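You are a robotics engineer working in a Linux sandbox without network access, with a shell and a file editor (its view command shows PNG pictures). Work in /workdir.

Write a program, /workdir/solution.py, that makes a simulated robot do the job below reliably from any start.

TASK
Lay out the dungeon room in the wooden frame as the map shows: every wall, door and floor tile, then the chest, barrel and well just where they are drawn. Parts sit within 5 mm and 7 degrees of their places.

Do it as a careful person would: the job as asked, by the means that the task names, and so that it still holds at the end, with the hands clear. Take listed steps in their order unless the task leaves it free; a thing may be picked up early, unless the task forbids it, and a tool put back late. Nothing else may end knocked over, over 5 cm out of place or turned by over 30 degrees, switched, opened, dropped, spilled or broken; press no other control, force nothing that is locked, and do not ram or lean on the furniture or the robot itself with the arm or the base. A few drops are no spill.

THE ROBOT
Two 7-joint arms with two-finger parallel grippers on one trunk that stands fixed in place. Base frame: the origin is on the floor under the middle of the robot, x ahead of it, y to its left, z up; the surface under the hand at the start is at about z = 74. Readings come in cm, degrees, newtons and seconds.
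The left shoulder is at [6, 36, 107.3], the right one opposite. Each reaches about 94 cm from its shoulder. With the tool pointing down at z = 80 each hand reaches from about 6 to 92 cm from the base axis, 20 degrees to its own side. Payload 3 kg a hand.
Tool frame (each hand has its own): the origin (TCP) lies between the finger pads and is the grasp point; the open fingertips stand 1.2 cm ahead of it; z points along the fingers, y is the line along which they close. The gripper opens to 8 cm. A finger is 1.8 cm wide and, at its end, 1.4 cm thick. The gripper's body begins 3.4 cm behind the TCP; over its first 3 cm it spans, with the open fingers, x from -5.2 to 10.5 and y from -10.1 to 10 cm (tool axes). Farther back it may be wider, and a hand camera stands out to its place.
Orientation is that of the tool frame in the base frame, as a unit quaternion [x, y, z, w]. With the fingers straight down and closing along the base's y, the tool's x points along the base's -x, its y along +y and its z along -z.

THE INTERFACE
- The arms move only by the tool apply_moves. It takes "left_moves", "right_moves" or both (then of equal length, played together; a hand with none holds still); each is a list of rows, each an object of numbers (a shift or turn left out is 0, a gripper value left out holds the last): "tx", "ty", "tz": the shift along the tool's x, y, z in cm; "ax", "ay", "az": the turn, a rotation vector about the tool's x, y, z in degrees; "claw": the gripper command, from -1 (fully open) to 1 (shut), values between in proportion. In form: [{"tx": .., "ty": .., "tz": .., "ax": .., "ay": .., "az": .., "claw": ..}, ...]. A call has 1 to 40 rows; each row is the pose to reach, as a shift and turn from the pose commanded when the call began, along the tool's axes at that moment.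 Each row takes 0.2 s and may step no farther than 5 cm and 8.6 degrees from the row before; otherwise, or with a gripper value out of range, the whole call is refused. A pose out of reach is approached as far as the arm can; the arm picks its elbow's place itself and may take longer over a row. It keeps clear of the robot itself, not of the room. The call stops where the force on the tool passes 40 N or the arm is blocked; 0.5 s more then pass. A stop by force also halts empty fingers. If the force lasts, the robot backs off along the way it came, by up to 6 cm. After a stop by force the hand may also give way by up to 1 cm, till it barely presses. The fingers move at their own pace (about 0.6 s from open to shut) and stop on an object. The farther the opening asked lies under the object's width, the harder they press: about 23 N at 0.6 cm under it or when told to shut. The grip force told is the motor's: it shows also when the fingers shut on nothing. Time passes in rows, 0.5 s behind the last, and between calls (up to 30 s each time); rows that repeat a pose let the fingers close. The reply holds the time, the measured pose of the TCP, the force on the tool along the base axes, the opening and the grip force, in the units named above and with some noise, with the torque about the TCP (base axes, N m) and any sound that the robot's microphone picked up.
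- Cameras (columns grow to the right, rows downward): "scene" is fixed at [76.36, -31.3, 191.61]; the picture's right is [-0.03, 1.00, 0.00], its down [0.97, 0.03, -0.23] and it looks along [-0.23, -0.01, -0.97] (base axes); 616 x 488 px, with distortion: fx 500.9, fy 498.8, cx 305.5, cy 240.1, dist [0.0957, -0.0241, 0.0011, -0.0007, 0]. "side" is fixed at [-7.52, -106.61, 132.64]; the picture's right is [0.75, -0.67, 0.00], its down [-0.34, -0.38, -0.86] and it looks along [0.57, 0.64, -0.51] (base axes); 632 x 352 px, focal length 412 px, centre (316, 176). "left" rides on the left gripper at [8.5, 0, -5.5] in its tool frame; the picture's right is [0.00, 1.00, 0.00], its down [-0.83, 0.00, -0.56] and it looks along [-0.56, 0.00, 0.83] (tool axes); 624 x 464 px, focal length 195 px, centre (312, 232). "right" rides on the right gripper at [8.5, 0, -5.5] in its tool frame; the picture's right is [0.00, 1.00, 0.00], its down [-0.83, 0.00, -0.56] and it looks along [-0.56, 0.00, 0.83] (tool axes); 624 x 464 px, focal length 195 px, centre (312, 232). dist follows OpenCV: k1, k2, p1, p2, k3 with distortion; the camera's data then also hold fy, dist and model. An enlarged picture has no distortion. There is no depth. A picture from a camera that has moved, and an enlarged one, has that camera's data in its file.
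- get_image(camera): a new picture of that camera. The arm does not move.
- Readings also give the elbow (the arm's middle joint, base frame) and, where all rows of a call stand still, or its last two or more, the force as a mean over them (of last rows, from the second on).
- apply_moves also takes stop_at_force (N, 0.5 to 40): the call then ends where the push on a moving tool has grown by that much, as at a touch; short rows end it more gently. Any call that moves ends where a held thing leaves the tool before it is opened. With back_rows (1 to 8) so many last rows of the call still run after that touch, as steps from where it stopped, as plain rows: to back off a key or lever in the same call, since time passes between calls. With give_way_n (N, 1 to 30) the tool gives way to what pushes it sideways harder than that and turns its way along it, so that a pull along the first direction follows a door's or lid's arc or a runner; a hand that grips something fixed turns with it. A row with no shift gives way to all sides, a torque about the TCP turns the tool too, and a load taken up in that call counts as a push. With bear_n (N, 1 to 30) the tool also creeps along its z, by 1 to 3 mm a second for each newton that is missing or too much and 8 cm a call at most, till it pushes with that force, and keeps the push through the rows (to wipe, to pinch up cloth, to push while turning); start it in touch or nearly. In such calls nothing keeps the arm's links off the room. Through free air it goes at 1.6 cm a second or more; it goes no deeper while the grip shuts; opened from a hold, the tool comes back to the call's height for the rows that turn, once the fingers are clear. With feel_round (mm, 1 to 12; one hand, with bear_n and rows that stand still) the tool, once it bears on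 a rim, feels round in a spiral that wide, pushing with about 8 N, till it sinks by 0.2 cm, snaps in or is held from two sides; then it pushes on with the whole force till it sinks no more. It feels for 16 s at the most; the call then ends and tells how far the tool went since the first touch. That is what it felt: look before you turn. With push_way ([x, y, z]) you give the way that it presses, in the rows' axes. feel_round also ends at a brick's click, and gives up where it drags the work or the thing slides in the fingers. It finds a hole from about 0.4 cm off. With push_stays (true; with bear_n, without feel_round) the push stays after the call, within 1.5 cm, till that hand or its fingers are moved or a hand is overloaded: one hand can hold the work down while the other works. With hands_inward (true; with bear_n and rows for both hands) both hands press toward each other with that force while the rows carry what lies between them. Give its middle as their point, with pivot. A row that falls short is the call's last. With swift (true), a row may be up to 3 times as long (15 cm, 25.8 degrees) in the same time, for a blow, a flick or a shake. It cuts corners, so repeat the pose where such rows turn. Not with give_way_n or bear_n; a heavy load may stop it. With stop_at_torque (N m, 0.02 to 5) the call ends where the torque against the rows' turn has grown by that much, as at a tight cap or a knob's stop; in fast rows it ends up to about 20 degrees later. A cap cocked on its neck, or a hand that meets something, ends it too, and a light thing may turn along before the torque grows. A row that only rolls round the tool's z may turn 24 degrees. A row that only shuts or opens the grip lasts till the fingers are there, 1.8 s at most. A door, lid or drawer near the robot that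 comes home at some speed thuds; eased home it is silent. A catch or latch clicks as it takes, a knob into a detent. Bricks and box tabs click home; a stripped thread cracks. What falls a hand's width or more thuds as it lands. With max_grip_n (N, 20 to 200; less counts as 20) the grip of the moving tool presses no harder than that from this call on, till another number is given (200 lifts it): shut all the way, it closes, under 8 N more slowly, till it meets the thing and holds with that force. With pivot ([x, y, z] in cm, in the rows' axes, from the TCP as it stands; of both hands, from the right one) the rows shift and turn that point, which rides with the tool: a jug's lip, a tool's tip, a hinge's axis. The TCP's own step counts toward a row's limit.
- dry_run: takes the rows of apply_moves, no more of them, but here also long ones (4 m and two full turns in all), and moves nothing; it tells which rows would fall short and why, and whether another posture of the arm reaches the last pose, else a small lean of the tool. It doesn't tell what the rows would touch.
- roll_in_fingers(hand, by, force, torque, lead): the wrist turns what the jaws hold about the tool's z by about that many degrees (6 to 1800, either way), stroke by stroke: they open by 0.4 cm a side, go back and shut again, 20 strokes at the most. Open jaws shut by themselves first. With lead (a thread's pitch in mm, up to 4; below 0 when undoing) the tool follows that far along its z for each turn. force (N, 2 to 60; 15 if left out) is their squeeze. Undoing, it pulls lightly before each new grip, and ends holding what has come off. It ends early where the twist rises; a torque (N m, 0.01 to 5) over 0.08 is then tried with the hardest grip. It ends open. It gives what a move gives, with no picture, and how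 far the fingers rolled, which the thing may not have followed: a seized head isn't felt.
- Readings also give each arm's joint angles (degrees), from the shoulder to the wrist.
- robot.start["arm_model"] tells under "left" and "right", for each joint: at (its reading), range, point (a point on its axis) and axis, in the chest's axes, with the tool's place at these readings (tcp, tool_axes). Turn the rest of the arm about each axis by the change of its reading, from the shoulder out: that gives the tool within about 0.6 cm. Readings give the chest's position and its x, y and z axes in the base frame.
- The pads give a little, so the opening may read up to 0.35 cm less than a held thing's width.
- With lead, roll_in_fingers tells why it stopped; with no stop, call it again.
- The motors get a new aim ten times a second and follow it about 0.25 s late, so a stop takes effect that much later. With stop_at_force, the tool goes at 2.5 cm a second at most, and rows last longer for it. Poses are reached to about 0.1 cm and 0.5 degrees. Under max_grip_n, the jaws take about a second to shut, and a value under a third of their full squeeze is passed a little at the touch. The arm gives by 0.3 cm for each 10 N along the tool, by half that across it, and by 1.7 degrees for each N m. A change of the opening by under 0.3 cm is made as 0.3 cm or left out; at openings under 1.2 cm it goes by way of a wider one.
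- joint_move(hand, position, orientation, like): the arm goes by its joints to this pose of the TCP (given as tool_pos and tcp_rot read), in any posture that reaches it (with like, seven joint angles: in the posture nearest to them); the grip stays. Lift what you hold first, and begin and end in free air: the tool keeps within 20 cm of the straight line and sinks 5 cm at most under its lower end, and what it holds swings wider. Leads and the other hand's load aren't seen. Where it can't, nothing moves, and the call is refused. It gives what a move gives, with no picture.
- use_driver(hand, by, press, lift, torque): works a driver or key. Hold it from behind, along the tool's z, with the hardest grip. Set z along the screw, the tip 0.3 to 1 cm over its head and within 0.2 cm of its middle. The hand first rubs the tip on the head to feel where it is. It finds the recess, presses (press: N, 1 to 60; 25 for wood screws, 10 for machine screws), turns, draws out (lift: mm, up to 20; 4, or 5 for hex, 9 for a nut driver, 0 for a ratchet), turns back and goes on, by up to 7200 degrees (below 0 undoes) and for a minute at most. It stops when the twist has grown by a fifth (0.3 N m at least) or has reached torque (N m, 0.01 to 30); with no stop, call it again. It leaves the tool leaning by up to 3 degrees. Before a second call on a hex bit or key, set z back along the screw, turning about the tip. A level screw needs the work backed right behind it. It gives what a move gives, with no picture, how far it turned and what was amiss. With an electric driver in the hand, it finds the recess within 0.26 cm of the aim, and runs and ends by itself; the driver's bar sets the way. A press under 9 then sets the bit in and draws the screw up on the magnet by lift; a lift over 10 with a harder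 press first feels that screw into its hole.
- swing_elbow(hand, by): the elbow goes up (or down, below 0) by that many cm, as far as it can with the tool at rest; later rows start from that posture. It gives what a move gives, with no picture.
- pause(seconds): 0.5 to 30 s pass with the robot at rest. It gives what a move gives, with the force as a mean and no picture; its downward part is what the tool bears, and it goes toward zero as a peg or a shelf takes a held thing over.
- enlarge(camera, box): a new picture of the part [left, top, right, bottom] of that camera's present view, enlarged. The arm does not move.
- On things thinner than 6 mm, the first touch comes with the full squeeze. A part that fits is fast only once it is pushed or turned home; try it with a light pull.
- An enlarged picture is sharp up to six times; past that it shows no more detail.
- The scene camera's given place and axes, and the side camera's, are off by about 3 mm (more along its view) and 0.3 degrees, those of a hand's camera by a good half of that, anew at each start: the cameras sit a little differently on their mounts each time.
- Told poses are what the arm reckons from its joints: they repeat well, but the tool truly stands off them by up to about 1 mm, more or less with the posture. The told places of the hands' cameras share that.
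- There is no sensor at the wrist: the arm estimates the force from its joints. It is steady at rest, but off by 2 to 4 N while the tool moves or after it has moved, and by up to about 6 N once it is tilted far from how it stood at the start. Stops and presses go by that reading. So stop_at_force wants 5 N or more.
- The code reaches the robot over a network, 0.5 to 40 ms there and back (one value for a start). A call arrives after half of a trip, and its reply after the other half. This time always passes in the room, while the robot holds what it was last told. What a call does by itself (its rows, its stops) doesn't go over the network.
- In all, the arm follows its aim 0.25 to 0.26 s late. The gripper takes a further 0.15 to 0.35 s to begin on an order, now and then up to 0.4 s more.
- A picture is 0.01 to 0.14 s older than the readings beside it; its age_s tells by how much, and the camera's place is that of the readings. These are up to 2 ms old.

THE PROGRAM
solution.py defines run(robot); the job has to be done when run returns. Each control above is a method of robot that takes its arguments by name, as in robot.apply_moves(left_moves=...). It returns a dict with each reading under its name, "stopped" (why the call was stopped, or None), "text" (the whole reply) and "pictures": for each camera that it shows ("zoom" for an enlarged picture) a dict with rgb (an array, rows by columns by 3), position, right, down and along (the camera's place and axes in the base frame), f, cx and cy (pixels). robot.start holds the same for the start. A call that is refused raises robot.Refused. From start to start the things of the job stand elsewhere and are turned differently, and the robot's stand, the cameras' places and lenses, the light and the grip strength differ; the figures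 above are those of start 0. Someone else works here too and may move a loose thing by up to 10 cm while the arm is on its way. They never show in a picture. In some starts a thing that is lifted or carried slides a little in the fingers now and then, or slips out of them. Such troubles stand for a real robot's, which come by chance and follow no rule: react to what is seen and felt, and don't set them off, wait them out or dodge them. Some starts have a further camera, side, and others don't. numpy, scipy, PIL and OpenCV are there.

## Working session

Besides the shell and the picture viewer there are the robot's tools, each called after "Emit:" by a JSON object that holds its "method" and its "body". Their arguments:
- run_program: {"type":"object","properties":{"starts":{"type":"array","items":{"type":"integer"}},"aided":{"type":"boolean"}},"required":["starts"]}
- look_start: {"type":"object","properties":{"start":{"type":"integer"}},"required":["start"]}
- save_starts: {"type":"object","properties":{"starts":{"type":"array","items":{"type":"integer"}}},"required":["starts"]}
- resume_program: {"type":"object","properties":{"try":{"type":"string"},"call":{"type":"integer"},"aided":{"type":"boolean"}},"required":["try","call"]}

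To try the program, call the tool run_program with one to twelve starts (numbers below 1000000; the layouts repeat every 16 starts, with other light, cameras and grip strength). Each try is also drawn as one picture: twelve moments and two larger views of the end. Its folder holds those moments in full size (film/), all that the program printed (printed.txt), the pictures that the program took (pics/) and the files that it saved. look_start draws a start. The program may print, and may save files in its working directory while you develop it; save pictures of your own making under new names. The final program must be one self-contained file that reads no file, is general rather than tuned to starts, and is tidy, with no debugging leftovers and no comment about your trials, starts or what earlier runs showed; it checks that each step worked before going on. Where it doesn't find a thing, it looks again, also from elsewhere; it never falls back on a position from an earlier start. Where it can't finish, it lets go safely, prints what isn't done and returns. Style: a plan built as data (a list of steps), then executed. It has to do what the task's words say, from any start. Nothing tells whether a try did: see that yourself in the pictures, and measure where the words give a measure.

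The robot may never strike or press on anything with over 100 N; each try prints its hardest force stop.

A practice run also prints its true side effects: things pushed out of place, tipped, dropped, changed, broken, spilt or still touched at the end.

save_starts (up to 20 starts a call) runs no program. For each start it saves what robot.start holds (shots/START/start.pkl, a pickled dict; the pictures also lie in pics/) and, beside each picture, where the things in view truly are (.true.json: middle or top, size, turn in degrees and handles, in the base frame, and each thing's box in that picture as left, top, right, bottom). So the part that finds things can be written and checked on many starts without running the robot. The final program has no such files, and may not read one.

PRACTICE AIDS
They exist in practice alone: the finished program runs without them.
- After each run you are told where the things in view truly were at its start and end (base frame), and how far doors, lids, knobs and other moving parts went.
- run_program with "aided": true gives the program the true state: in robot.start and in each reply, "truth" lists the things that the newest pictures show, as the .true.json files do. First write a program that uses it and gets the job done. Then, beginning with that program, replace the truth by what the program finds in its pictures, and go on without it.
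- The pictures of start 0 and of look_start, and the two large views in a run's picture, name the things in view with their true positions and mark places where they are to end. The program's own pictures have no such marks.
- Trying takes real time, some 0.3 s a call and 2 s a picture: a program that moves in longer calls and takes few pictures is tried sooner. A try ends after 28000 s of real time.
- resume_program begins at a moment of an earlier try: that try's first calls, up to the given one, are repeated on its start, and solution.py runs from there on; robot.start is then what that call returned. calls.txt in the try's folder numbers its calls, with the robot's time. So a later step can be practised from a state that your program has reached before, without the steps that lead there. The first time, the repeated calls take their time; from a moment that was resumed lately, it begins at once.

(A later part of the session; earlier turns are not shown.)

```bash
cd /workdir && cat src/e_frame.py src/f_sight.py src/g_skin.py
```

```text
# ---------------------------------------------------------------------------- frame and map

def find_frame(view):
    """The frame's rough pose from its ring of pale wood, or None."""
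    red, green, blue = view.logs
    wood = (red - blue > 0.35) & (red - green > 0.03) & (red > np.log(45)) & (view.clear > 0)
    top = TABLE_ABOUT + FRAME_FLOOR + RIM
    for blob in blobs(cv2.morphologyEx(wood.astype(np.uint8), cv2.MORPH_OPEN, disc(1)), 300)[:6]:
        points = view.on_level(np.argwhere(blob)[:, ::-1].astype(float), top)
        middle, sides, yaw = cv2.minAreaRect(points[:, :2].astype(np.float32))
        if np.abs(np.subtract(sides, 2 * FRAME_OUTER)).max() < 1.8:
            return upright(*middle, top - RIM, wrapped(yaw, 90))
    return None


def frame_lines():
    """The frame's edges and grid lines as (points, direction across, slope of the brightness)."""
    along = np.linspace(-1, 1, 40)
    lines = []
    for side in range(4):
        turn = upright(yaw=90 * side)
        marks = [(FRAME_OUTER, 11.0, RIM, -1), (FRAME_INNER, 9.8, RIM, 1)]
        marks += [(index * CELL, 9.3, 0.0, 0) for index in (-1, 0, 1) if side < 2]
        for offset, half, z, slope in marks:
            lines.append((carried(turn, lattice([offset], along * half, [z])), turn[:3, 0], slope))
    return lines


def match_line(view, points, direction, slope, reach):
    """Where an edge (slope +1, -1) or a bright line (slope 0) lies, near the points."""
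    pixels = view.project(points)
    normal = unit((pixels[-1] - pixels[0])[::-1] * (-1, 1))
    span = (view.project(points + reach * direction) - pixels) @ normal
    normals = np.tile(normal * np.sign(np.median(span)), (len(points), 1))
    steps, values = view.across(view.rgb[..., 0].copy(), pixels, normals, np.abs(span).max() + 5)
    seen = np.isfinite(values).all(1) & (sample(view.clear, pixels) > 0.99)
    seen &= view.depth(points) > 5
    values = np.nan_to_num(values)
    strength = (gaussian_filter1d(values, 2.0, axis=1, order=1) * slope if slope
                else -gaussian_filter1d(values, 2.5, axis=1, order=2) * 3)
    near = np.abs(steps) <= np.maximum(np.abs(span), 2)[:, None]
    best = np.where(near, strength, -np.inf).argmax(1)
    before, peak, after = (strength[np.arange(len(best)), best + k] for k in (-1, 0, 1))
    offset = steps[best] + np.clip((before - after) / (before - 2 * peak + after - 1e-6), -2, 2) / 4
    seen &= peak > 1.0
    return seen, pixels + offset[:, None] * normals, normals


def calibrate(views, frame):
    """Fit the frame's pose and the camera's correction to the views. Also gives the misfit."""
    def unpack(values):
        correction = shifted(*values[4:7], values[7:])
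        for view in views:
            view.pose = view.told @ correction
        return frame @ upright(*values[:4]), correction

    def misfit(values):
        pose, _ = unpack(values)
        offsets = [((view.project(carried(pose, points)) - pixels) * normals).sum(1)
                   for view, points, pixels, normals in matches]
        return np.concatenate(offsets + [values[4:7] / 0.2, values[7:] / 0.2])

    values = np.zeros(10)
    for reach in (0.8, 0.4, 0.2, 0.12):
        pose, _ = unpack(values)
        matches = []
        for view, (points, direction, slope) in itertools.product(views, frame_lines()):
            seen, pixels, normals = match_line(view, carried(pose, points),
                                               pose[:3, :3] @ direction, slope, reach)
            matches.append((view, points[seen], pixels[seen], normals[seen]))
        values = least_squares(misfit, values, loss="cauchy", f_scale=0.4 + 2 * reach).x
    return *unpack(values), np.median(np.abs(misfit(values)))


PLAN_CORNERS = np.array([(-1, 1, 0), (1, 1, 0), (1, -1, 0), (-1, -1, 0)]) * PLAN_SIDE / 2


def find_board(view):
    """The map's pose from the dark outline of its plan, or None. Its x is right and its y up."""
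    red, _, blue = view.logs
    paper = cv2.dilate(blue, disc(view.focal / 30))
    ink = (blue < paper - 0.6) & (paper > np.log(80)) & (view.solid > 0.5) & (view.clear > 0)
    for blob in blobs(ink, 400)[:8]:
        hull = cv2.convexHull(np.argwhere(blob)[:, ::-1].astype(np.float32))
        quad = cv2.approxPolyDP(hull, 0.02 * cv2.arcLength(hull, True), True)[:, 0]
        if len(quad) != 4 or not 0.1 < blob.sum() / cv2.contourArea(hull) < 0.4:
            continue
        quad = sharpened_quad(quad, blob)
        quad = np.roll(quad, -np.argmax([view.rays(quad[k] / 2 + quad[(k + 1) % 4] / 2)[2]
                                         for k in range(4)]), axis=0)
        _, turn, shift = cv2.solvePnP(PLAN_CORNERS, (quad - view.centre) / view.focal, np.eye(3),
                                      None, flags=cv2.SOLVEPNP_IPPE_SQUARE)
        board = view.pose @ shifted(*shift.ravel(), np.degrees(turn.ravel()))
        foot = carried(board, (0.0, MAP_FOOT, 0.0))
        error = length(view.project(carried(board, PLAN_CORNERS)) - quad).max()
        if error < 3 and abs(foot[2] - TABLE_ABOUT) < 3 and 30 < tilt_of(board) < 95:
            return board
    return None


def sharpened_quad(quad, blob):
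    """The corners of a blob, clockwise in the picture, from lines fitted to its four sides."""
    outline = max(cv2.findContours(blob.astype(np.uint8), cv2.RETR_EXTERNAL,
                                   cv2.CHAIN_APPROX_NONE)[0], key=len)[:, 0].astype(np.float32)
    quad = quad[np.argsort(np.arctan2(*(quad - quad.mean(0)).T[::-1]))]
    lines = []
    for start, end in zip(quad, np.roll(quad, -1, axis=0)):
        normal = unit((end - start)[::-1] * (1, -1))
        near = outline[np.abs((outline - start) @ normal) < 5]
        dx, dy, x, y = cv2.fitLine(near, cv2.DIST_L1, 0, 0.01, 0.01).ravel()
        lines.append((dy, -dx, dx * y - dy * x))
    meets = np.cross(np.roll(lines, 1, axis=0), lines).astype(float)
    return meets[:, :2] / meets[:, 2:]


@dataclass
class Drawing:
    """What the map shows, in the frame's axes: x away from the robot and y to its left."""
    doors: set = field(default_factory=set)     # (row, column) of the cells with a door
    grates: set = field(default_factory=set)
    props: dict = field(default_factory=dict)   # kind: (x, y, yaw)


def read_map(view, board):
    """The Drawing on the map, or None if part of it is hidden or makes no sense."""
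    side = 60 * CELLS
    steps = ((np.arange(side) + 0.5) / side - 0.5) * PLAN_SIDE
    rows, columns = np.meshgrid(steps, steps, indexing="ij")
    pixels = view.project(carried(board, np.stack([-columns, rows, 0 * rows], -1)))
    if sample(view.clear, pixels).mean() < 0.995:
        return None
    rgb = sample(view.rgb, pixels) + 6
    rgb /= np.median(rgb, axis=(0, 1))
    red, green, blue = np.log(rgb).transpose(2, 0, 1)
    inner = np.maximum(abs(rows), abs(columns)) < 0.44 * PLAN_SIDE
    warm = red - blue > 0.4
    marks = {"chest": inner & warm & (red - green > 0.85),
             "barrel": inner & warm & (red - green < 0.7),
             "well": inner & (blue - red > 0.55)}
    dark = inner & (rgb.max(2) < 0.5) & ~warm

    def opened(mask):
        return cv2.morphologyEx(mask.astype(np.uint8), cv2.MORPH_OPEN, disc(3))

    def cell(blob):
        return tuple((np.argwhere(blob).mean(0) * CELLS // side).astype(int).tolist())

    drawing = Drawing()
    drawing.doors = {cell(blob) for blob in blobs(opened(warm & ~inner), 120)}
    drawing.grates = {cell(blob) for blob in blobs(dark, 600)}
    for kind, mask in marks.items():
        found = blobs(opened(mask), 150)
        if len(found) != 1:
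            return None
        points = (np.argwhere(found[0]) + 0.5 - side / 2) / side * CELLS * CELL
        axis = np.linalg.eigh(np.cov(points.T))[1][:, 1]
        yaw = np.degrees(np.arctan2(axis[1], axis[0])) if FORMS[kind].period else 0.0
        drawing.props[kind] = (*points.mean(0), yaw)
    return drawing


# ---------------------------------------------------------------------------- finding pieces

def outline(view, piece):
    """Points of the piece, in its own axes, on the outline of its picture, with outward normals."""
    points, normals = [], []
    for solid in piece.form.solids:
        pixels = view.project(carried(piece.pose, solid))
        ring = cv2.convexHull(pixels.astype(np.float32), returnPoints=False).ravel()
        start, end = solid[ring], solid[np.roll(ring, -1)]
        run = pixels[np.roll(ring, -1)] - pixels[ring]
        counts = np.ceil(length(end - start) / 0.25).astype(int)
        edge = np.repeat(np.arange(len(ring)), counts)
        part = (np.arange(len(edge)) - (np.cumsum(counts) - counts)[edge] + 0.5) / counts[edge]
        points.append(start[edge] + part[:, None] * (end - start)[edge])
        normals.append(unit(run[edge, ::-1] * (1, -1)))
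    points, normals = np.vstack(points), np.vstack(normals)
    beyond = view.project(carried(piece.pose, points)) + 2.0 * normals
    free = sample(view.cover(piece.solids).astype(np.float32), beyond, 1.0) < 0.3
    return points[free], normals[free]


def match_outline(view, piece, usable, reach):
    """The piece's outline where the mat should lie behind it, and how far off the true edge is."""
    points, normals = outline(view, piece)
    pixels = view.project(carried(piece.pose, points))
    behind = (sample(usable, pixels + 3 * normals) > 0.99) & (sample(usable, pixels) > 0.99)
    points, pixels, normals = points[behind], pixels[behind], normals[behind]
    steps, values = view.across(view.solid, pixels, normals, reach * view.scale(piece.place) + 1)
    inner, outer = values[:, :-1], values[:, 1:]
    crossing = (inner >= 0.5) & (outer < 0.5)
    offsets = np.where(crossing, steps[:-1] + (inner - 0.5) / (inner - outer + 1e-6) / 2, np.inf)
    offsets = offsets[np.arange(len(offsets)), np.abs(offsets).argmin(1)]
    return points, pixels, normals, offsets


# How far a piece may be from where it is expected: shifts and turns along the base's axes.
ON_MAT = np.array([5, 5, 0, 0, 0, 50])
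BETWEEN_PADS = np.array([5, 5, 0.03, 0, 0, 50])
ALOFT = np.array([1, 1, 1, 3, 3, 3])


def fit_piece(piece, views, reaches=(0.5, 0.25, 0.15), freedom=ON_MAT):
    """Move the piece till its outline fits the views, which are given as (view, usable mask).

    Returns the share of the outline that then lies on a true edge.
    """
    def moved(values):
        motion = np.zeros(6)
        motion[free] = values
        return about(start[:3, 3], shifted(*motion[:3], motion[3:])) @ start

    def misfit(values):
        pose = moved(values)
        return np.concatenate([0.3 * values / freedom[free]] + [
            ((view.project(carried(pose, points)) - pixels) * normals).sum(1) * 10 / scale
            for view, scale, points, pixels, normals in matches])

    start, free = piece.pose, freedom > 0
    values = np.zeros(free.sum())
    for reach in reaches:
        matches, total = [], 0
        for view, usable in views:
            points, pixels, normals, offsets = match_outline(view, piece, usable, reach)
            found = np.isfinite(offsets)
            total += len(found)
            edges = pixels[found] + offsets[found, None] * normals[found]
            matches.append((view, view.scale(piece.place), points[found], edges, normals[found]))
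        values = least_squares(misfit, values, loss="cauchy", f_scale=3 * reach, max_nfev=8).x
        piece.pose = moved(values)
    return (np.abs(misfit(values)[len(values):]) < 1.5).sum() / max(total, 12)


class Hull:
    """The space over the mat that no view shows to be empty, as depth below its surface."""

    STEP, LEVEL = 0.4, 0.5

    def __init__(self, views, low, high, table):
        self.low, self.table = np.array(low), table
        axes = [np.arange(start, end, self.STEP) for start, end in zip(low, high)]
        points = lattice(*axes, table + self.LEVEL * np.arange(15)).astype(np.float32)
        depth, support = np.full(len(points), 0.25, np.float32), np.zeros(len(points))
        for view, known in views:
            empty = ((view.solid < 0.5) & (known > 0)).astype(np.uint8)
            empty = cv2.morphologyEx(empty, cv2.MORPH_OPEN, disc(1))
            inside = (cv2.distanceTransform(1 - empty, cv2.DIST_L2, 3)
                      - cv2.distanceTransform(empty, cv2.DIST_L2, 3))
            pixels = view.project(points)
            reach = np.maximum(view.depth(points), 1.0) / view.focal
            depth = np.minimum(depth, sample(inside, pixels, 1e3) * reach)
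            support += sample(known, pixels) > 0.5
        shape = (len(axes[0]), len(axes[1]), -1)
        self.depth = np.where(support >= 1, np.maximum(depth, -1), -0.15).reshape(shape)
        self.support = support.reshape(shape)

    def fits(self, form):
        """Poses in which the form stands within the hull."""
        inner = (self.depth[..., 1] > 0.1) & (self.support[..., 1] >= 2)
        cells = np.argwhere(cv2.dilate(inner.astype(np.uint8), disc(2)))
        period = form.period or 1
        yaws = np.arange(0, period, 7.5)
        scores = []
        for yaw in yaws:
            probes = carried(upright(yaw=yaw), form.probes) / (self.STEP, self.STEP, self.LEVEL)
            x, y, z = np.round(probes).astype(int).T
            values = self.depth[np.clip(cells[:, :1] + x, 0, len(self.depth) - 1),
                                np.clip(cells[:, 1:] + y, 0, self.depth.shape[1] - 1), z]
            scores.append((values + 2 * np.minimum(values, 0)).mean(1))
        scores = np.array(scores).reshape(len(yaws), len(cells))
        while scores.size and scores.max() > 0.0:
            turn, cell = np.unravel_index(scores.argmax(), scores.shape)
            yield upright(*(self.low + cells[cell] * self.STEP), self.table, yaws[turn])
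            alike = np.abs(wrapped(yaws - yaws[turn], period)) <= 45
            scores[np.ix_(alike, length(cells - cells[cell]) * self.STEP < 2.4)] = -1


def explained(piece, views, taken):
    """The area in the views that the piece accounts for, less what speaks against it."""
    area = 0.0
    for (view, known), mask in zip(views, taken):
        inside = (view.cover(piece.solids) > 0) & (known > 0)
        area += np.minimum(view.evidence[inside], 1 - mask[inside]).sum() / view.scale(piece.place) ** 2
    return area


def is_like(piece, other):
    turn = wrapped(yaw_of(piece.pose) - yaw_of(other.pose), piece.form.period or 1)
    return piece.form is other.form and abs(turn) < 20


def recognise(views, hull):
    """The pieces that best account for what is not mat in the views. Their kinds are left open."""
    def seen(piece):
        return [index for index, (view, _) in enumerate(views) if view.shows(piece.place)]

    def worth(piece):
        some = seen(piece)
        area = explained(piece, [views[k] for k in some], [taken[k] for k in some])
        return area / max(len(some), 2)

    taken = [np.zeros(view.solid.shape, np.uint8) for view, _ in views]
    found = []
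    for forms, least in (((FLAT, STRAIGHT, CORNER), 8.0), ((CHEST, BARREL, WELL), 1.0)):
        guesses = [Body(form, pose) for form in forms for pose in hull.fits(form)]
        guesses = [guess for guess in guesses if worth(guess) > 0]
        for guess in guesses:
            fit_piece(guess, [views[k] for k in seen(guess)], (0.5, 0.25))
        while guesses:
            worths = [worth(guess) for guess in guesses]
            best = guesses[np.argmax(worths)]
            if max(worths) < least:
                break
            found.append(best)
            apart = [best.gap_to(carried(guess.pose, guess.form.probes)) > -0.2 for guess in guesses]
            rivals = [value for guess, value, free in zip(guesses, worths, apart)
                      if not free and not is_like(guess, best)]
            lead = (max(worths) - max(rivals, default=-np.inf)) * len(seen(best))
            best.doubtful = lead < least / 2 or len(seen(best)) < 2
            for (view, _), mask in zip(views, taken):
                mask |= cv2.dilate(view.cover(best.solids), disc(1))
            guesses = [guess for guess, value, free in zip(guesses, worths, apart)
                       if free and value >= least]
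    return found


def telltales(form):
    """Faces that show a grate or a door, as (normal, points on that, points on the stones by it)."""
    if form is FLAT:
        middle, border = spaced(-1.3, 1.3, 0.2), lattice(spaced(-2, 2, 0.2), (-2.15, 2.15), [PAVING])
        return [(UP, lattice(middle, middle, [0.8]), np.vstack([border, border[:, [1, 0, 2]]]))]
    faces = []
    for turn, free_end in ((0, 1), (90, -1))[:len(form.blocks) - 1]:
        wall = upright(yaw=turn)
        for side in (-1, 1):
            jambs = [2.1 * free_end] if form is CORNER and side < 0 else [-2.05, 2.05]
            leaf = lattice(spaced(-0.6, 0.6, 0.2), [WALL_MIDDLE + 0.3 * side], spaced(2, 3.6, 0.2))
            stones = lattice(jambs, [WALL_MIDDLE + 0.54 * side], spaced(1.5, 5.5, 0.2))
            faces.append((side * wall[:3, 1], carried(wall, leaf), carried(wall, stones)))
    return faces


def kind_of(piece, views, others):
    """Which kind a piece of that form is, or None if the views do not show it."""
    plain, *marked = [kind for kind, form in FORMS.items() if form is piece.form]
    if not marked:
        return plain
    weight = darkness = 0.0
    for view in views:
        distance = length(piece.place - view.place)
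        nearer = [other for other in others if length(other.place - view.place) < distance]
        free = view.clear * (1 - view.cover(joined(other.solids for other in nearer)))
        for normal, *patches in telltales(piece.form):
            inner, outer = (carried(piece.pose, patch) for patch in patches)
            facing = unit(view.place - inner.mean(0)) @ piece.pose[:3, :3] @ normal
            if facing > 0.25 and sample(free, view.project(np.vstack([inner, outer]))).min() > 0.9:
                shades = [np.median(sample(view.logs[0], view.project(p))) for p in (inner, outer)]
                weight += facing * view.scale(piece.place)
                darkness += facing * view.scale(piece.place) * (shades[1] - shades[0])
    if weight < 4 or abs(darkness / weight - 0.47) < 0.13:
        return None
    return marked[0] if darkness / weight > 0.47 else plain


# ---------------------------------------------------------------------------- following a piece

def first_hits(piece, origin, rays):
    """Where rays from one point first meet the piece, in its own axes; nan where they miss."""
    origin, rays = carried(inverse(piece.pose), origin), rays @ piece.pose[:3, :3]
    nearest = np.full(len(rays), np.nan)
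    for planes in piece.form.planes:
        slopes = rays @ planes[:, :3].T
        reach = -(planes[:, :3] @ origin + planes[:, 3]) / np.where(slopes == 0, 1e-9, slopes)
        entry = np.where(slopes < 0, reach, -np.inf).max(1)
        leave = np.where(slopes >= 0, reach, np.inf).min(1)
        nearest = np.fmin(nearest, np.where(entry < leave, entry, np.nan))
    return origin + nearest[:, None] * rays


class Skin:
    """The look of a piece, from a picture in which its pose is known, to find it again by."""

    COARSE, FINE = 0.14, 0.05       # the sizes of the detail that is compared
    ALIKE = 0.2
    # The motions to try, in the hand's axes, and which part of them seldom happens.
    IN_FINGERS = lattice(spaced(-1.4, 1.4, 0.2), [0], spaced(-0.8, 1.8, 0.2),
                         [0], spaced(-30, 30, 3), [0]), 0
    LET_GO = lattice(spaced(-0.6, 0.6, 0.2), spaced(-0.6, 0.6, 0.2), spaced(-0.4, 0.8, 0.4),
                     [0], [0], spaced(-8, 8, 4)), 2

    def __init__(self, view, piece):
        self.scale = view.scale(piece.place)
        mask = cv2.erode(view.cover(piece.solids), disc(0.08 * self.scale)) * view.clear
        pixels = np.argwhere(mask > 0)[:, ::-1].astype(float)
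        pixels = np.random.default_rng(0).permutation(pixels)[:2500]
        points = first_hits(piece, view.place, view.rays(pixels))
        looks = [sample(self.features(view, piece, size), pixels) for size in (self.COARSE, self.FINE)]
        valid = np.isfinite(np.hstack([points, *looks])).all(1)
        self.points = points[valid]
        self.looks = {self.COARSE: looks[0][valid], self.FINE: looks[1][valid]}

    @staticmethod
    def features(view, piece, size):
        """Local contrast and colour, which change little with the light; nan behind the hand."""
        red, green, blue = view.logs
        sigma = size * view.scale(piece.place)
        grey = (red + green + blue) / 3
        layers = [grey - blurred(grey, 2.5 * sigma + 3), 0.6 * (red - green), 0.6 * (blue - green)]
        features = blurred(np.dstack(layers), sigma)
        features[view.clear == 0] = np.nan
        return features

    def find(self, view, piece, motions, seldom):
        """The piece's pose among these motions in the hand's axes, and how alike it looks there."""
        def posed(motion):
            return view.hand @ shifted(*motion[:3], motion[3:]) @ inverse(view.hand) @ piece.pose

        def errors(poses, size, count):
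            points = np.array([carried(pose, self.points[:count]) for pose in poses])
            return sample(features[size], view.project(points), np.nan) - self.looks[size][:count]

        def unlikeness(poses, size, count):
            squares = np.minimum((errors(poses, size, count) ** 2).sum(-1) / spreads[size], 3.0)
            return np.nan_to_num(squares, nan=1.2).mean(-1)

        def refined(motion, free):
            steps = np.diag([0.03, 0.03, 0.03, 0.5, 0.5, 0.5])[free]
            for size, count in [(self.COARSE, 800)] * 6 + [(self.FINE, 2500)] * 6:
                probes = np.vstack([np.zeros(6), steps, -steps])
                here, *around = errors([posed(motion + probe) for probe in probes], size, count)
                slopes = np.subtract(*np.split(np.array(around), 2)) / 2
                valid = np.isfinite(slopes.sum(0) + here).all(-1)
                weights = 1 / np.sqrt(1 + 4 * (here[valid] ** 2).sum(-1, keepdims=True) / spreads[size])
                slopes = (slopes[:, valid] * weights).reshape(len(steps), -1)
                normal = slopes @ slopes.T
                change = np.linalg.solve(normal + (1e-3 * normal.trace() + 1e-9) * np.eye(len(steps)),
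                                         slopes @ (here[valid] * weights).ravel())
                motion = motion - np.clip(change, -6, 6) @ steps
            return motion

        spreads = {size: looks[:, 0].var() + 1e-3 for size, looks in self.looks.items()}
        features = {size: self.features(view, piece, size) for size in self.looks}
        rough = unlikeness([posed(motion) for motion in motions], self.COARSE, 300)
        free, usual = np.ptp(motions, axis=0) > 0, np.abs(motions[:, seldom]) < 1e-6
        found = [refined(motion, free & (np.arange(6) != seldom))
                 for motion in (np.zeros(6), motions[usual][rough[usual].argmin()])]
        found += [refined(motion, free) for motion in motions[np.argsort(rough)[:2]]]
        scores = unlikeness([posed(motion) for motion in found], self.FINE, 2500)
        best = np.argmin(scores + [0.01 * length(motion[:3]) + 0.25 * min(abs(motion[seldom]), 0.4)
                                   for motion in found])
        return posed(found[best]), 1 - scores[best] / 1.5
```

```bash
cd /workdir && cat src/g_stereo.py src/h_scene.py src/i_moves.py
```

```text
# ---------------------------------------------------------------------------- finding a lost piece

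def grain(view):
    """The picture's fine texture at an even contrast; nan behind the hand."""
    grey = view.logs.mean(0)
    detail = grey - blurred(grey, 3.0)
    return np.where(view.clear > 0, detail / np.sqrt(blurred(detail ** 2, 3.0) + 0.02 ** 2), np.nan)


def heights_seen(views, table):
    """For each pixel of the first view, the height at which the others show the same; else nan."""
    first, *others = views
    grains = [grain(view) for view in views]
    quad = np.float32(lattice((0, first.size[0]), (0, first.size[1] / 2)))
    levels = table + np.arange(-0.45, 9.5, 0.15)
    costs = []
    for level in levels:
        unlike = []
        for view, texture in zip(others, grains[1:]):
            warp = cv2.getPerspectiveTransform(quad, np.float32(view.project(first.on_level(quad, level))))
            warped = cv2.warpPerspective(texture, warp, tuple(first.size.tolist()), borderValue=np.nan,
                                         flags=cv2.INTER_LINEAR | cv2.WARP_INVERSE_MAP)
            unlike.append(blurred(np.fmin((warped - grains[0]) ** 2, 2.0), 2.2)[::2, ::2])
        costs.append(sum(unlike) - np.max(unlike, axis=0))       # one view may be blocked
    costs = np.array(costs)
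    best = costs[1:-1].argmin(0) + 1
    below, least, above = (np.take_along_axis(costs, best[None] + k, 0)[0] for k in (-1, 0, 1))
    rival = np.where(np.abs(np.arange(len(levels))[:, None, None] - best) > 4, costs, np.inf).min(0)
    heights = levels[best] + 0.075 * (below - above) / np.maximum(below - 2 * least + above, 1e-6)
    sure = (least < 0.6) & (least < 0.62 * rival - 0.02) & (least <= np.minimum(below, above))
    return np.where(sure, heights, np.nan).astype(np.float32)


FACING = 0.6     # points are matched to faces that are near them and turned to the camera


@lru_cache
def face_tree(form):
    points, normals = form.faces
    return KDTree(np.hstack([points, FACING * normals]))


class Relief:
    """What sets of pictures from nearby places show: points on things, and free space before them."""

    def __init__(self, table):
        self.table, self.maps = table, []
        self.points, self.sights = np.empty((0, 3)), np.empty((0, 3))

    def add(self, views):
        view, heights = views[0], heights_seen(views, self.table)
        heights[((view.evidence < 0) & (view.clear > 0))[::2, ::2]] = self.table
        self.maps.append((view, heights))
        high = (heights > self.table + 0.35).astype(np.uint8)
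        pixels = np.argwhere(high & (cv2.boxFilter(high, -1, (3, 3), normalize=False) > 4))
        points = view.on_level(2.0 * pixels[:, ::-1], heights[tuple(pixels.T)][:, None])
        points = np.vstack([self.points, points[length(points - view.place) < 38]])
        sights = np.vstack([self.sights, unit(view.place - points[len(self.points):])])
        keep = np.unique(np.round(points / GRAIN), axis=0, return_index=True)[1]
        self.points, self.sights = points[keep], sights[keep]

    def heaps(self, size, bodies, place, count):
        """The densest heaps of points near the place that lie on none of the bodies."""
        free = length((self.points - place)[:, :2]) < 24
        for body in bodies:
            free &= body.gaps_to(self.points) > (1.5 if body.form is MAP else 0.35)
        free = np.flatnonzero(free)
        for _ in range(count):
            if len(free) < 20:
                break
            points = self.points[free]
            crowds = KDTree(points).query_ball_point(points[::3], 1.5, return_length=True)
            middle = points[3 * crowds.argmax()]
            for _ in range(3):
                inside = length((points - middle)[:, :2]) < size
                middle = np.percentile(points[inside], (3, 97), axis=0).mean(0)
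            yield free[inside]
            free = free[~inside]

    def seen_through(self, body):
        """How many points of the body's surface lie where the views show free space."""
        points, normals = body.form.faces
        points = carried(body.pose, points - 0.35 * normals)
        through = [sample(heights, view.project(points) / 2, np.nan) < points[:, 2] - 0.45
                   for view, heights in self.maps]
        return np.any(through, axis=0).sum()

    def contradicts(self, body):
        return self.seen_through(body) > 0.08 * len(body.form.faces[0])

    def aligned(self, body, chosen, reaches):
        """The body moved so that its surface lies on the chosen points."""
        points, normals = body.form.faces
        tree, pose = face_tree(body.form), body.pose
        for reach in reaches:
            local = carried(inverse(pose), self.points[chosen])
            nearest = tree.query(np.hstack([local, FACING * self.sights[chosen] @ pose[:3, :3]]))[1]
            offsets = local - points[nearest]
            weights = 1 / (1 + (length(offsets) / reach) ** 2)
            rows, sides = [], []
            for weight, normal in [(1.0, normals[nearest])] + [(0.25, axis) for axis in np.eye(3)]:
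                normal = weight * weights[:, None] * normal
                rows.append(np.hstack([normal, np.cross(local, normal)]))
                sides.append((offsets * normal).sum(1))
            step = np.linalg.lstsq(np.vstack(rows), np.concatenate(sides), rcond=1e-3)[0]
            pose = pose @ shifted(*step[:3], np.degrees(step[3:]))
        return Body(body.form, pose, body.kind)

    def merit(self, body, chosen, others):
        """The number of chosen points that the body accounts for, less what speaks against it."""
        fits = np.exp(-(body.form.gaps(carried(inverse(body.pose), self.points[chosen])) / 0.2) ** 2)
        inner = carried(body.pose, body.form.probes)
        sunk = (inner[:, 2] < self.table) | np.any([other.gaps_to(inner) < 0 for other in others], 0)
        return fits.sum() - self.seen_through(body) - sunk.mean() * len(body.form.faces[0])

    def guesses(self, piece, others):
        """Poses, any way up, in which the piece accounts for a heap; each with that heap."""
        rough = []
        for heap in self.heaps(0.8 * piece.form.reach + 0.7, others, piece.place, 3):
            low, high = np.percentile(self.points[heap], (3, 97), axis=0)
            for rest, yaw in itertools.product(piece.form.rests, range(0, 360, 30)):
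                guess = Body(piece.form, upright(yaw=yaw) @ rest, piece.kind)
                shift = (low + high - guess.edges.min(0) - guess.edges.max(0)) / 2
                guess.pose = shifted(*shift[:2], high[2] - guess.edges[:, 2].max()) @ guess.pose
                guess = self.aligned(guess, heap[::len(heap) // 200 + 1], (2, 2, 1, 1, 0.5, 0.5))
                rough.append((self.merit(guess, heap, others), guess, heap))
        return [(self.aligned(guess, heap, [0.5] * 4 + [0.25] * 8), heap)
                for _, guess, heap in sorted(rough, key=first_item)[-12:]]

    def right_way_up(self, piece):
        """The piece's pose, turned over if it is much alike at both ends and the colours say so."""
        if piece.form not in (FLAT, WELL, BARREL):
            return piece.pose
        top, votes = piece.form.bounds[1, 2], 0.1 * piece.pose[2, 2]
        for (view, _), (z, side) in itertools.product(self.maps, ((top - 0.1, 1), (0.0, -1))):
            patch = carried(piece.pose, lattice(spaced(-0.4, 0.4, 0.2), spaced(-0.4, 0.4, 0.2), [z]))
            pixels = view.project(patch)
            facing = side * unit(view.place - patch[0]) @ piece.pose[:3, 2]
            if piece.form is not BARREL and facing > 0.3 and sample(view.clear, pixels).min() > 0.9:
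                warmth = np.median(sample(view.logs[0] - view.logs[2], pixels))
                water_or_stone = warmth < (-0.45 if piece.form is WELL else 0.3)
                votes += side * facing * (1 if water_or_stone else -1)
        return piece.pose if votes > 0 else piece.pose @ about((0, 0, top / 2), shifted(turn=(180, 0, 0)))


# ---------------------------------------------------------------------------- the scene

class Scene:
    """What stands where, and what the hand would touch there."""

    def __init__(self, frame, board):
        self.frame, self.board = Body(FRAME, frame, "frame"), Body(MAP, board, "map")
        self.loose, self.laid, self.lost = [], [], []

    @property
    def table(self):
        return self.frame.place[2] - FRAME_FLOOR

    @property
    def bodies(self):
        return [self.frame, self.board, *self.laid, *self.loose]

    def on_mat(self, piece):
        return abs(piece.bottom - self.table) < 0.02 and any(
            rest[2, :3] @ piece.pose[2, :3] > 0.9999 for rest in piece.form.rests)

    def astray(self):
        """The loose pieces that do not stand upright on the mat."""
        return [piece for piece in self.loose if tilt_of(piece.pose) > 1 or not self.on_mat(piece)]

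    def lose(self, piece):
        """Note that the piece is somewhere about its pose, but no longer known to be there."""
        for pieces in (self.loose, self.laid, self.lost):
            if piece in pieces:
                pieces.remove(piece)
        self.lost.append(piece)

    def known(self, view, others=()):
        """1 where the view would show the mat if no loose piece but the others lay there."""
        bodies = [self.frame, self.board, *self.laid, *others]
        hidden = cv2.dilate(view.cover(joined(body.solids for body in bodies)), disc(2))
        return view.clear * view.over_mat * (1 - hidden)

    def recognise(self, views):
        """Find the pieces that stand on the mat anew."""
        astray = self.astray()
        masked = [(view, self.known(view, astray)) for view in views]
        found = recognise(masked, Hull(masked, MAT_LOW, MAT_HIGH, self.table))
        self.loose, self.lost = astray + found, []
        for piece in found:
            showing = [view for view in views if view.shows(piece.place)]
            self.fit(piece, showing, (0.25, 0.15))
            piece.kind = kind_of(piece, showing, self.besides(piece) + self.laid + [self.board])

    def settled(self, piece):
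        """The piece's pose, put exactly on the mat if it very nearly rests there."""
        pose = piece.pose
        if not piece.form.period:
            pose = pose @ upright(yaw=np.degrees(np.arctan2(-pose[2, 0], pose[2, 1])))
        rest = max(piece.form.rests, key=lambda rest: rest[2, :3] @ pose[2, :3])
        level = Body(piece.form, upright(yaw=yaw_of(pose @ inverse(rest))) @ rest)
        level.pose = shifted(*(piece.middle - level.middle)[:2], self.table - level.bottom) @ level.pose
        fits = (tilt_of(pose @ inverse(rest)) < (7 if piece.kind not in PROPS else 20)
                and abs(level.middle[2] - piece.middle[2]) < 0.35
                and self.frame.gap_to(carried(level.pose, piece.form.probes)) > 0)
        return level.pose if fits else pose

    def locate(self, piece, relief):
        """Look for a lost piece in the relief. Returns whether it was found."""
        views = [(view, self.known(view, self.loose)) for view, _ in relief.maps]
        blank = [np.zeros(view.solid.shape, np.uint8) for view, _ in views]
        best, most = None, 0.06 * len(piece.form.faces[0])
        for guess, heap in relief.guesses(piece, self.bodies):
            guess.pose = self.settled(guess)
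            if self.on_mat(guess):
                fit_piece(guess, views, (0.4, 0.2))
            merit = (relief.merit(guess, heap, self.bodies)
                     + explained(guess, views, blank) / GRAIN ** 2 / len(views))
            if merit > most:
                best, most = guess, merit
        if best:
            piece.pose, piece.inspected = relief.right_way_up(best), True
            self.lost.remove(piece)
            self.loose.append(piece)
        return bool(best)

    def besides(self, piece):
        return [other for other in self.loose if other is not piece]

    def fit(self, piece, views, *options):
        usable = [(view, self.known(view, self.besides(piece))) for view in views]
        return fit_piece(piece, usable, *options)

    def surprise(self, view, place):
        """A spot near the place where the view does not show what is thought to be there, or None."""
        scale = view.scale(place)
        expected = view.cover(joined(piece.solids for piece in self.loose))
        extra = (view.solid > 0.5) & (cv2.dilate(expected, disc(0.5 * scale)) == 0)
        missing = (view.solid < 0.5) & (cv2.erode(expected, disc(0.4 * scale)) > 0)
        wrong = np.uint8((extra | missing) & (self.known(view) > 0))
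        for blob in blobs(cv2.morphologyEx(wrong, cv2.MORPH_OPEN, disc(0.2 * scale)), 20):
            spot = view.on_level(np.argwhere(blob).mean(0)[::-1], self.table + 1)
            if length(spot - place) < 20 and blob.sum() > 0.8 * view.scale(spot) ** 2:
                return spot
        return None

    def blockers(self, bodies, margin=0.0, ignore=None):
        """The loose pieces that any of the bodies touches; None if one touches something fixed.

        A positive margin asks for that much room at least; a negative one forgives that much.
        """
        def room(usual):
            return max(usual, margin) if margin > 0 else usual + margin

        fixed = [(self.board, 0.5), (self.frame, 0.1)] + [(piece, 0.2) for piece in self.laid]
        for body in bodies:
            if body.edges[:, 2].min() < self.table + room(0.12):
                return None
            if any(body.touches(other, room(usual)) for other, usual in fixed):
                return None
        return [piece for piece in self.besides(ignore)
                if any(body.touches(piece, room(0.35)) for body in bodies)]

    def free_spots(self, piece, arm):
        """Places on the mat with room for the hand around them, the best first."""
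        spots = np.array([arm.around(radius, bearing, self.table) for radius, bearing
                          in lattice(spaced(33, 70, 3), spaced(-60, 60, 4))])
        spots = spots[(spots[:, 0] > MAT_LOW[0] + 10) & (spots[:, 1] > MAT_LOW[1] + 14)
                      & (spots[:, 1] < MAT_HIGH[1] - 14)]
        bodies = [self.frame, self.board, *self.besides(piece)]
        room = np.array([min(body.gap_to(spot[None] + UP) for body in bodies) for spot in spots])
        merit = np.minimum(room, 11.0) - 0.08 * length(spots - piece.place)
        merit[(room < 5) | (length(spots - piece.place) < 5)] = -np.inf
        return spots[spread_out(spots, merit, 8, 3)]


class Terrain:
    """The height of everything on the table, as a map in which all things are a little wider."""

    LOW, HIGH, STEP, COARSE = np.array([0.0, -120.0]), np.array([114.0, 48.0]), 0.25, 6
    NEIGHBOURS = [(1, 0), (0, 1), (1, 1), (1, -1), (2, 1), (1, 2), (2, -1), (1, -2)]

    def __init__(self, bodies, floor):
        self.heights = np.full(((self.HIGH - self.LOW) / self.STEP).astype(int), floor, np.float32)
        points = np.vstack([carried(body.pose, body.form.shell) for body in bodies])
        np.maximum.at(self.heights, self.cells(points), points[:, 2].astype(np.float32))
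        self.heights = cv2.dilate(self.heights, disc(0.75 / self.STEP))

    def cells(self, points):
        cells = np.round((points[:, :2] - self.LOW) / self.STEP).astype(int)
        return tuple(np.clip(cells, 0, np.subtract(self.heights.shape, 1)).T)

    def room_under(self, points):
        return (points[:, 2] - self.heights[self.cells(points)]).min()

    def track(self, ends, level, hand_over, arm):
        """A smooth line over the table between two points, around what rises above the level.

        What travels is about a tile wide at the bottom, and a hand wide from hand_over up.
        """
        step = self.STEP * self.COARSE
        coarse = self.heights[::self.COARSE, ::self.COARSE]
        climb = np.maximum(cv2.dilate(coarse, disc(3)), cv2.dilate(coarse, disc(7)) - hand_over) - level
        places = self.LOW + step * lattice(*map(np.arange, coarse.shape))
        radii = length(places - arm.shoulder[:2])
        costs = (1 + 0.8 * np.maximum(climb.ravel(), 0) + np.maximum(np.abs(radii - 51) - 21, 0)
                 + 3 * np.maximum(MAT_LOW[0] + 8 - places[:, 0], 0))
        nodes = np.arange(coarse.size).reshape(coarse.shape)[:-2, 2:-2].ravel()
        onward = nodes + np.dot(self.NEIGHBOURS, (coarse.shape[1], 1))[:, None]
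        weights = length(self.NEIGHBOURS)[:, None] * (costs[nodes] + costs[onward])
        graph = coo_matrix((weights.ravel(), (np.tile(nodes, len(onward)), onward.ravel())),
                           (coarse.size,) * 2)
        first, last = (length(places - end[:2]).argmin() for end in ends)
        before = dijkstra(graph, False, last, return_predecessors=True)[1]
        chain = [first]
        while before[chain[-1]] >= 0:
            chain.append(before[chain[-1]])
        line = np.vstack([ends[0][:2], places[chain[1:-1]], ends[1][:2]])
        line[1:-1] = (line[:-2] + 2 * line[1:-1] + line[2:]) / 4
        return line


# ---------------------------------------------------------------------------- choosing moves

HEADROOM = 1.3              # between what travels and what it passes
BLOCKER_COST = 6.0          # of setting a piece aside, against the costs of grasps and ways


@dataclass
class Way:
    """The poses through which a piece is brought down; it is let go at the last."""
    poses: list
    cost: float = 0.0
    outward: np.ndarray = None  # for a way into the frame: away from the tiles that it meets

    @property
    def precise(self):
        """Whether it needs a hand that points down and holds the piece squarely."""
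        return self.outward is not None

    def hands(self, grasp_pose):
        return [pose @ grasp_pose for pose in self.poses]


@dataclass
class Move:
    piece: Body
    grasp: Grasp
    way: Way
    blockers: list


def hand_tilt(pose):
    return 180 - tilt_of(pose)


def hands(poses, opening):
    return [Body(hand_form(round(opening, 1)), pose) for pose in poses]


class Planner:
    """Finds grasps and routes that are in reach and touch nothing."""

    def __init__(self, scene, arm):
        self.scene, self.arm = scene, arm
        self.setbacks = Counter()       # how often a grasp on a piece has failed

    def backed_off(self, hand):
        """The pose from which the hand looks at a piece before it comes straight in."""
        rise = max(self.scene.table + WALL_TOP + HEADROOM + 1.8 - hand[2, 3], 3.0)
        return hand @ shifted(z=-min(rise / -hand[2, 2], 10.0))

    def blockers_of_taking(self, piece, grasp):
        hand = piece.pose @ grasp.before
        if hands([hand], grasp.opening)[0].touches(piece, 0.15):
            return None
        poses = self.arm.path(hand, [self.backed_off(hand)], 3.0) + [hand, raised(hand, 2.5)]
        return self.scene.blockers(hands(poses, grasp.opening), ignore=piece)

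    def blockers_of_putting(self, piece, grasp_pose, width, way, margin=0.0):
        poses = way.hands(grasp_pose)
        if min(map(self.arm.leeway, poses)) < 5 * margin:
            return None
        poses.append(raised(poses[-1], 2.0))
        return self.scene.blockers(hands(poses, width + 2 * PLAY), margin, piece)

    def allows(self, hold, way):
        """Whether the hand, as it really holds the piece, can go down the way."""
        return self.blockers_of_putting(hold.piece, hold.hand, hold.grasp.width, way, -0.25) == []

    def strain(self, hand, most_tilt):
        """How awkward a pose is for the arm; infinite if it will not do."""
        if hand_tilt(hand) > most_tilt or (leeway := self.arm.leeway(hand)) < 0:
            return np.inf
        return hand_tilt(hand) / 10 + max(1 - leeway / 5, 0)

    def best_move(self, pieces, ways, grasps=None):
        """The easiest way to bring one of the pieces down one of the ways, or None."""
        if not ways:
            return None
        most_tilt = 24 if ways[0].precise else 62
        takings = [(length(piece.place - ways[0].poses[-1][:3, 3]) / 25 + grasp.cost
                    + self.strain(piece.pose @ grasp.before, most_tilt)
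                    + self.setbacks[piece, grasp], piece, grasp)
                   for piece in pieces for grasp in (piece.form.grasps if grasps is None else grasps)
                   if grasp.square or not ways[0].precise]
        best, least = None, np.inf
        for cost, piece, grasp in sorted(takings, key=first_item):
            if cost >= least:
                break
            hand = piece.pose @ grasp.before
            before = self.blockers_of_taking(piece, grasp)
            if before is None:
                continue
            puttings = [(cost + way.cost + self.strain(end, most_tilt)
                         + abs(self.arm.yaw(end) - self.arm.yaw(hand)) / 400, way)
                        for way in ways for end in way.hands(grasp.pose)[-1:]]
            for total, way in sorted(puttings, key=first_item):
                if total + BLOCKER_COST * len(before) >= least:
                    break
                after = self.blockers_of_putting(piece, grasp.pose, grasp.width, way)
                blockers = list(dict.fromkeys(before + (after or [])))
                total += BLOCKER_COST * len(blockers)
                if after is not None and total < least:
                    if not self.arm.reaches(self.backed_off(hand), hand):
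                        break
                    best, least = Move(piece, grasp, way, blockers), total
        return best

    def ways_aside(self, piece, landing=np.eye(4)):
        """Ways to put the piece on a free spot of the mat, upright or as the landing has it."""
        period = piece.form.period or 60 if tilt_of(landing) < 1 else 360
        return [Way([upright(*spot + rise * UP, yaw) @ landing for rise in (HEADROOM + 0.5, 0.0)],
                    rank / 2)
                for rank, spot in enumerate(self.scene.free_spots(piece, self.arm))
                for yaw in range(0, period, 30)]

    def grasps_between(self, form, poses):
        """Grasps that suit a piece in each of these poses, whichever way up it is in them."""
        grasps = []
        for (axis, zone), side, angle in itertools.product(form.zones, (-1, 1), np.arange(0, 360, 7.5)):
            closing, across = side * np.eye(3)[axis], np.eye(3)[axis - 1]
            turn = shifted(turn=angle * closing)
            turn[:3, :3] = turn[:3, :3] @ np.column_stack([across, closing, np.cross(across, closing)])
            if max(hand_tilt(pose @ turn) for pose in poses) > 60:
                continue
            width = np.ptp(zone[:, axis])
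            tips = lattice(*([span.mean()] if index == axis else spaced(span[0] - 1.2, span[1] + 1.2, 0.2)
                             for index, span in enumerate(zone.T)))
            hand = carried(turn @ shifted(z=-TIP), hand_form(round(width + 2 * PLAY, 1)).edges)
            for pose in poses:
                tips = tips[carried(pose, tips)[:, 2] + (hand @ pose[2, :3]).min() > self.scene.table + 0.17]
            pads = tips[:, None] + carried(turn, PAD)
            area = ((pads > zone[0]) & (pads < zone[1])).all(-1).sum(1) * PAD_STEP ** 2
            cost = 3 * np.maximum(1.6 - area, 0) + 0.3 * length(tips - 1.5 * turn[:3, 2] - form.middle)
            grasps += [Grasp(shifted(*tips[index]) @ turn @ shifted(z=-TIP), width, cost[index])
                       for index in spread_out(tips, np.where(area > 0.3, -cost, -np.inf), 0.9, 8)]
        return grasps

    def move_aside(self, piece):
        """The easiest move of the piece to a free spot, as near to upright as can be; or None."""
        if tilt_of(piece.pose) < 5 and (move := self.best_move([piece], self.ways_aside(piece))):
            return move
        for landing in landings(piece):
            grasps = self.grasps_between(piece.form, [piece.pose, raised(landing, self.scene.table)])
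            if grasps and (move := self.best_move([piece], self.ways_aside(piece, landing), grasps)):
                return move
        return None

    def is_free(self, pose, margin):
        return self.arm.leeway(pose) > 0 and self.scene.blockers(hands([pose], WIDE_OPEN), margin) == []

    def route(self, goal, opening, load=None):
        """The poses that lead to the goal, or None. A load goes low, and around tall things."""
        arm, scene, start = self.arm, self.scene, self.arm.pose
        terrain = Terrain(scene.bodies, scene.table + (0.0 if load else WALL_TOP))
        points, middle = hand_form(round(opening, 1)).shell, np.zeros(3)
        if load:
            held = inverse(start) @ load.pose
            points = np.vstack([points, carried(held, load.form.shell)])
            middle = carried(held, load.form.bounds.mean(0))
        bottom, end = min(((carried(pose, points)[:, 2].min(), pose) for pose in (start, goal)),
                          key=first_item)
        line = terrain.track([carried(start, middle), carried(goal, middle)], bottom - HEADROOM,
                             end[2, 3] + 3.4 - bottom, arm)
        along = np.r_[0, np.cumsum(length(np.diff(line, axis=0)) + 1e-6)]
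        steps = max(along[-1] / (2.2 if load else 4.0), length(arm.angles(goal) - arm.angles(start)) / 7.5)
        parts = spaced(0, 1, 1 / max(steps, 1))
        places = np.column_stack([np.interp(parts * along[-1], along, axis) for axis in line.T])
        poses = [shifted(*place - carried(pose, middle)[:2]) @ pose
                 for place, pose in zip(places, arm.between(start, goal, parts))]
        heights = np.array([pose[2, 3] for pose in poses])
        needed = heights + [HEADROOM - terrain.room_under(carried(pose, points)) for pose in poses]
        heights = np.maximum(heights, grey_closing(maximum_filter1d(needed, 3), 4, mode="nearest"))
        poses = [at_height(pose, z) for pose, z in zip(poses, heights)]
        if min(map(arm.leeway, poses)) < min(arm.leeway(start), arm.leeway(goal), 0) - 1.0:
            return None
        return [poses[0], *poses, poses[-1], goal]


def landings(piece):
    """How a piece may be put on the mat, the best first: upright, tipped so that it falls upright,
    on its side if it is upside down, or as it lies now."""
    form, turns = piece.form, [np.eye(4)]
    for angle, (x, y) in itertools.product((15, 30, 45), ((1, 0), (-1, 0), (0, 1), (0, -1))):
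        to_edge = ((form.bounds - form.middle) @ (x, y, 0)).max()
        if angle < np.degrees(np.arctan2(to_edge, form.middle[2])) - 13:
            turns.append(shifted(turn=(-angle * y, angle * x, 0)))
    if tilt_of(piece.pose) > 110:
        turns += [rest for rest in form.rests if abs(tilt_of(rest) - 90) < 1]
    if tilt_of(piece.pose) > 45:
        turns.append(max(form.rests, key=lambda rest: rest[2, :3] @ piece.pose[2, :3]))
    bodies = [Body(form, turn) for turn in turns]
    return [shifted(*-body.middle[:2], -body.bottom) @ body.pose for body in bodies]
```

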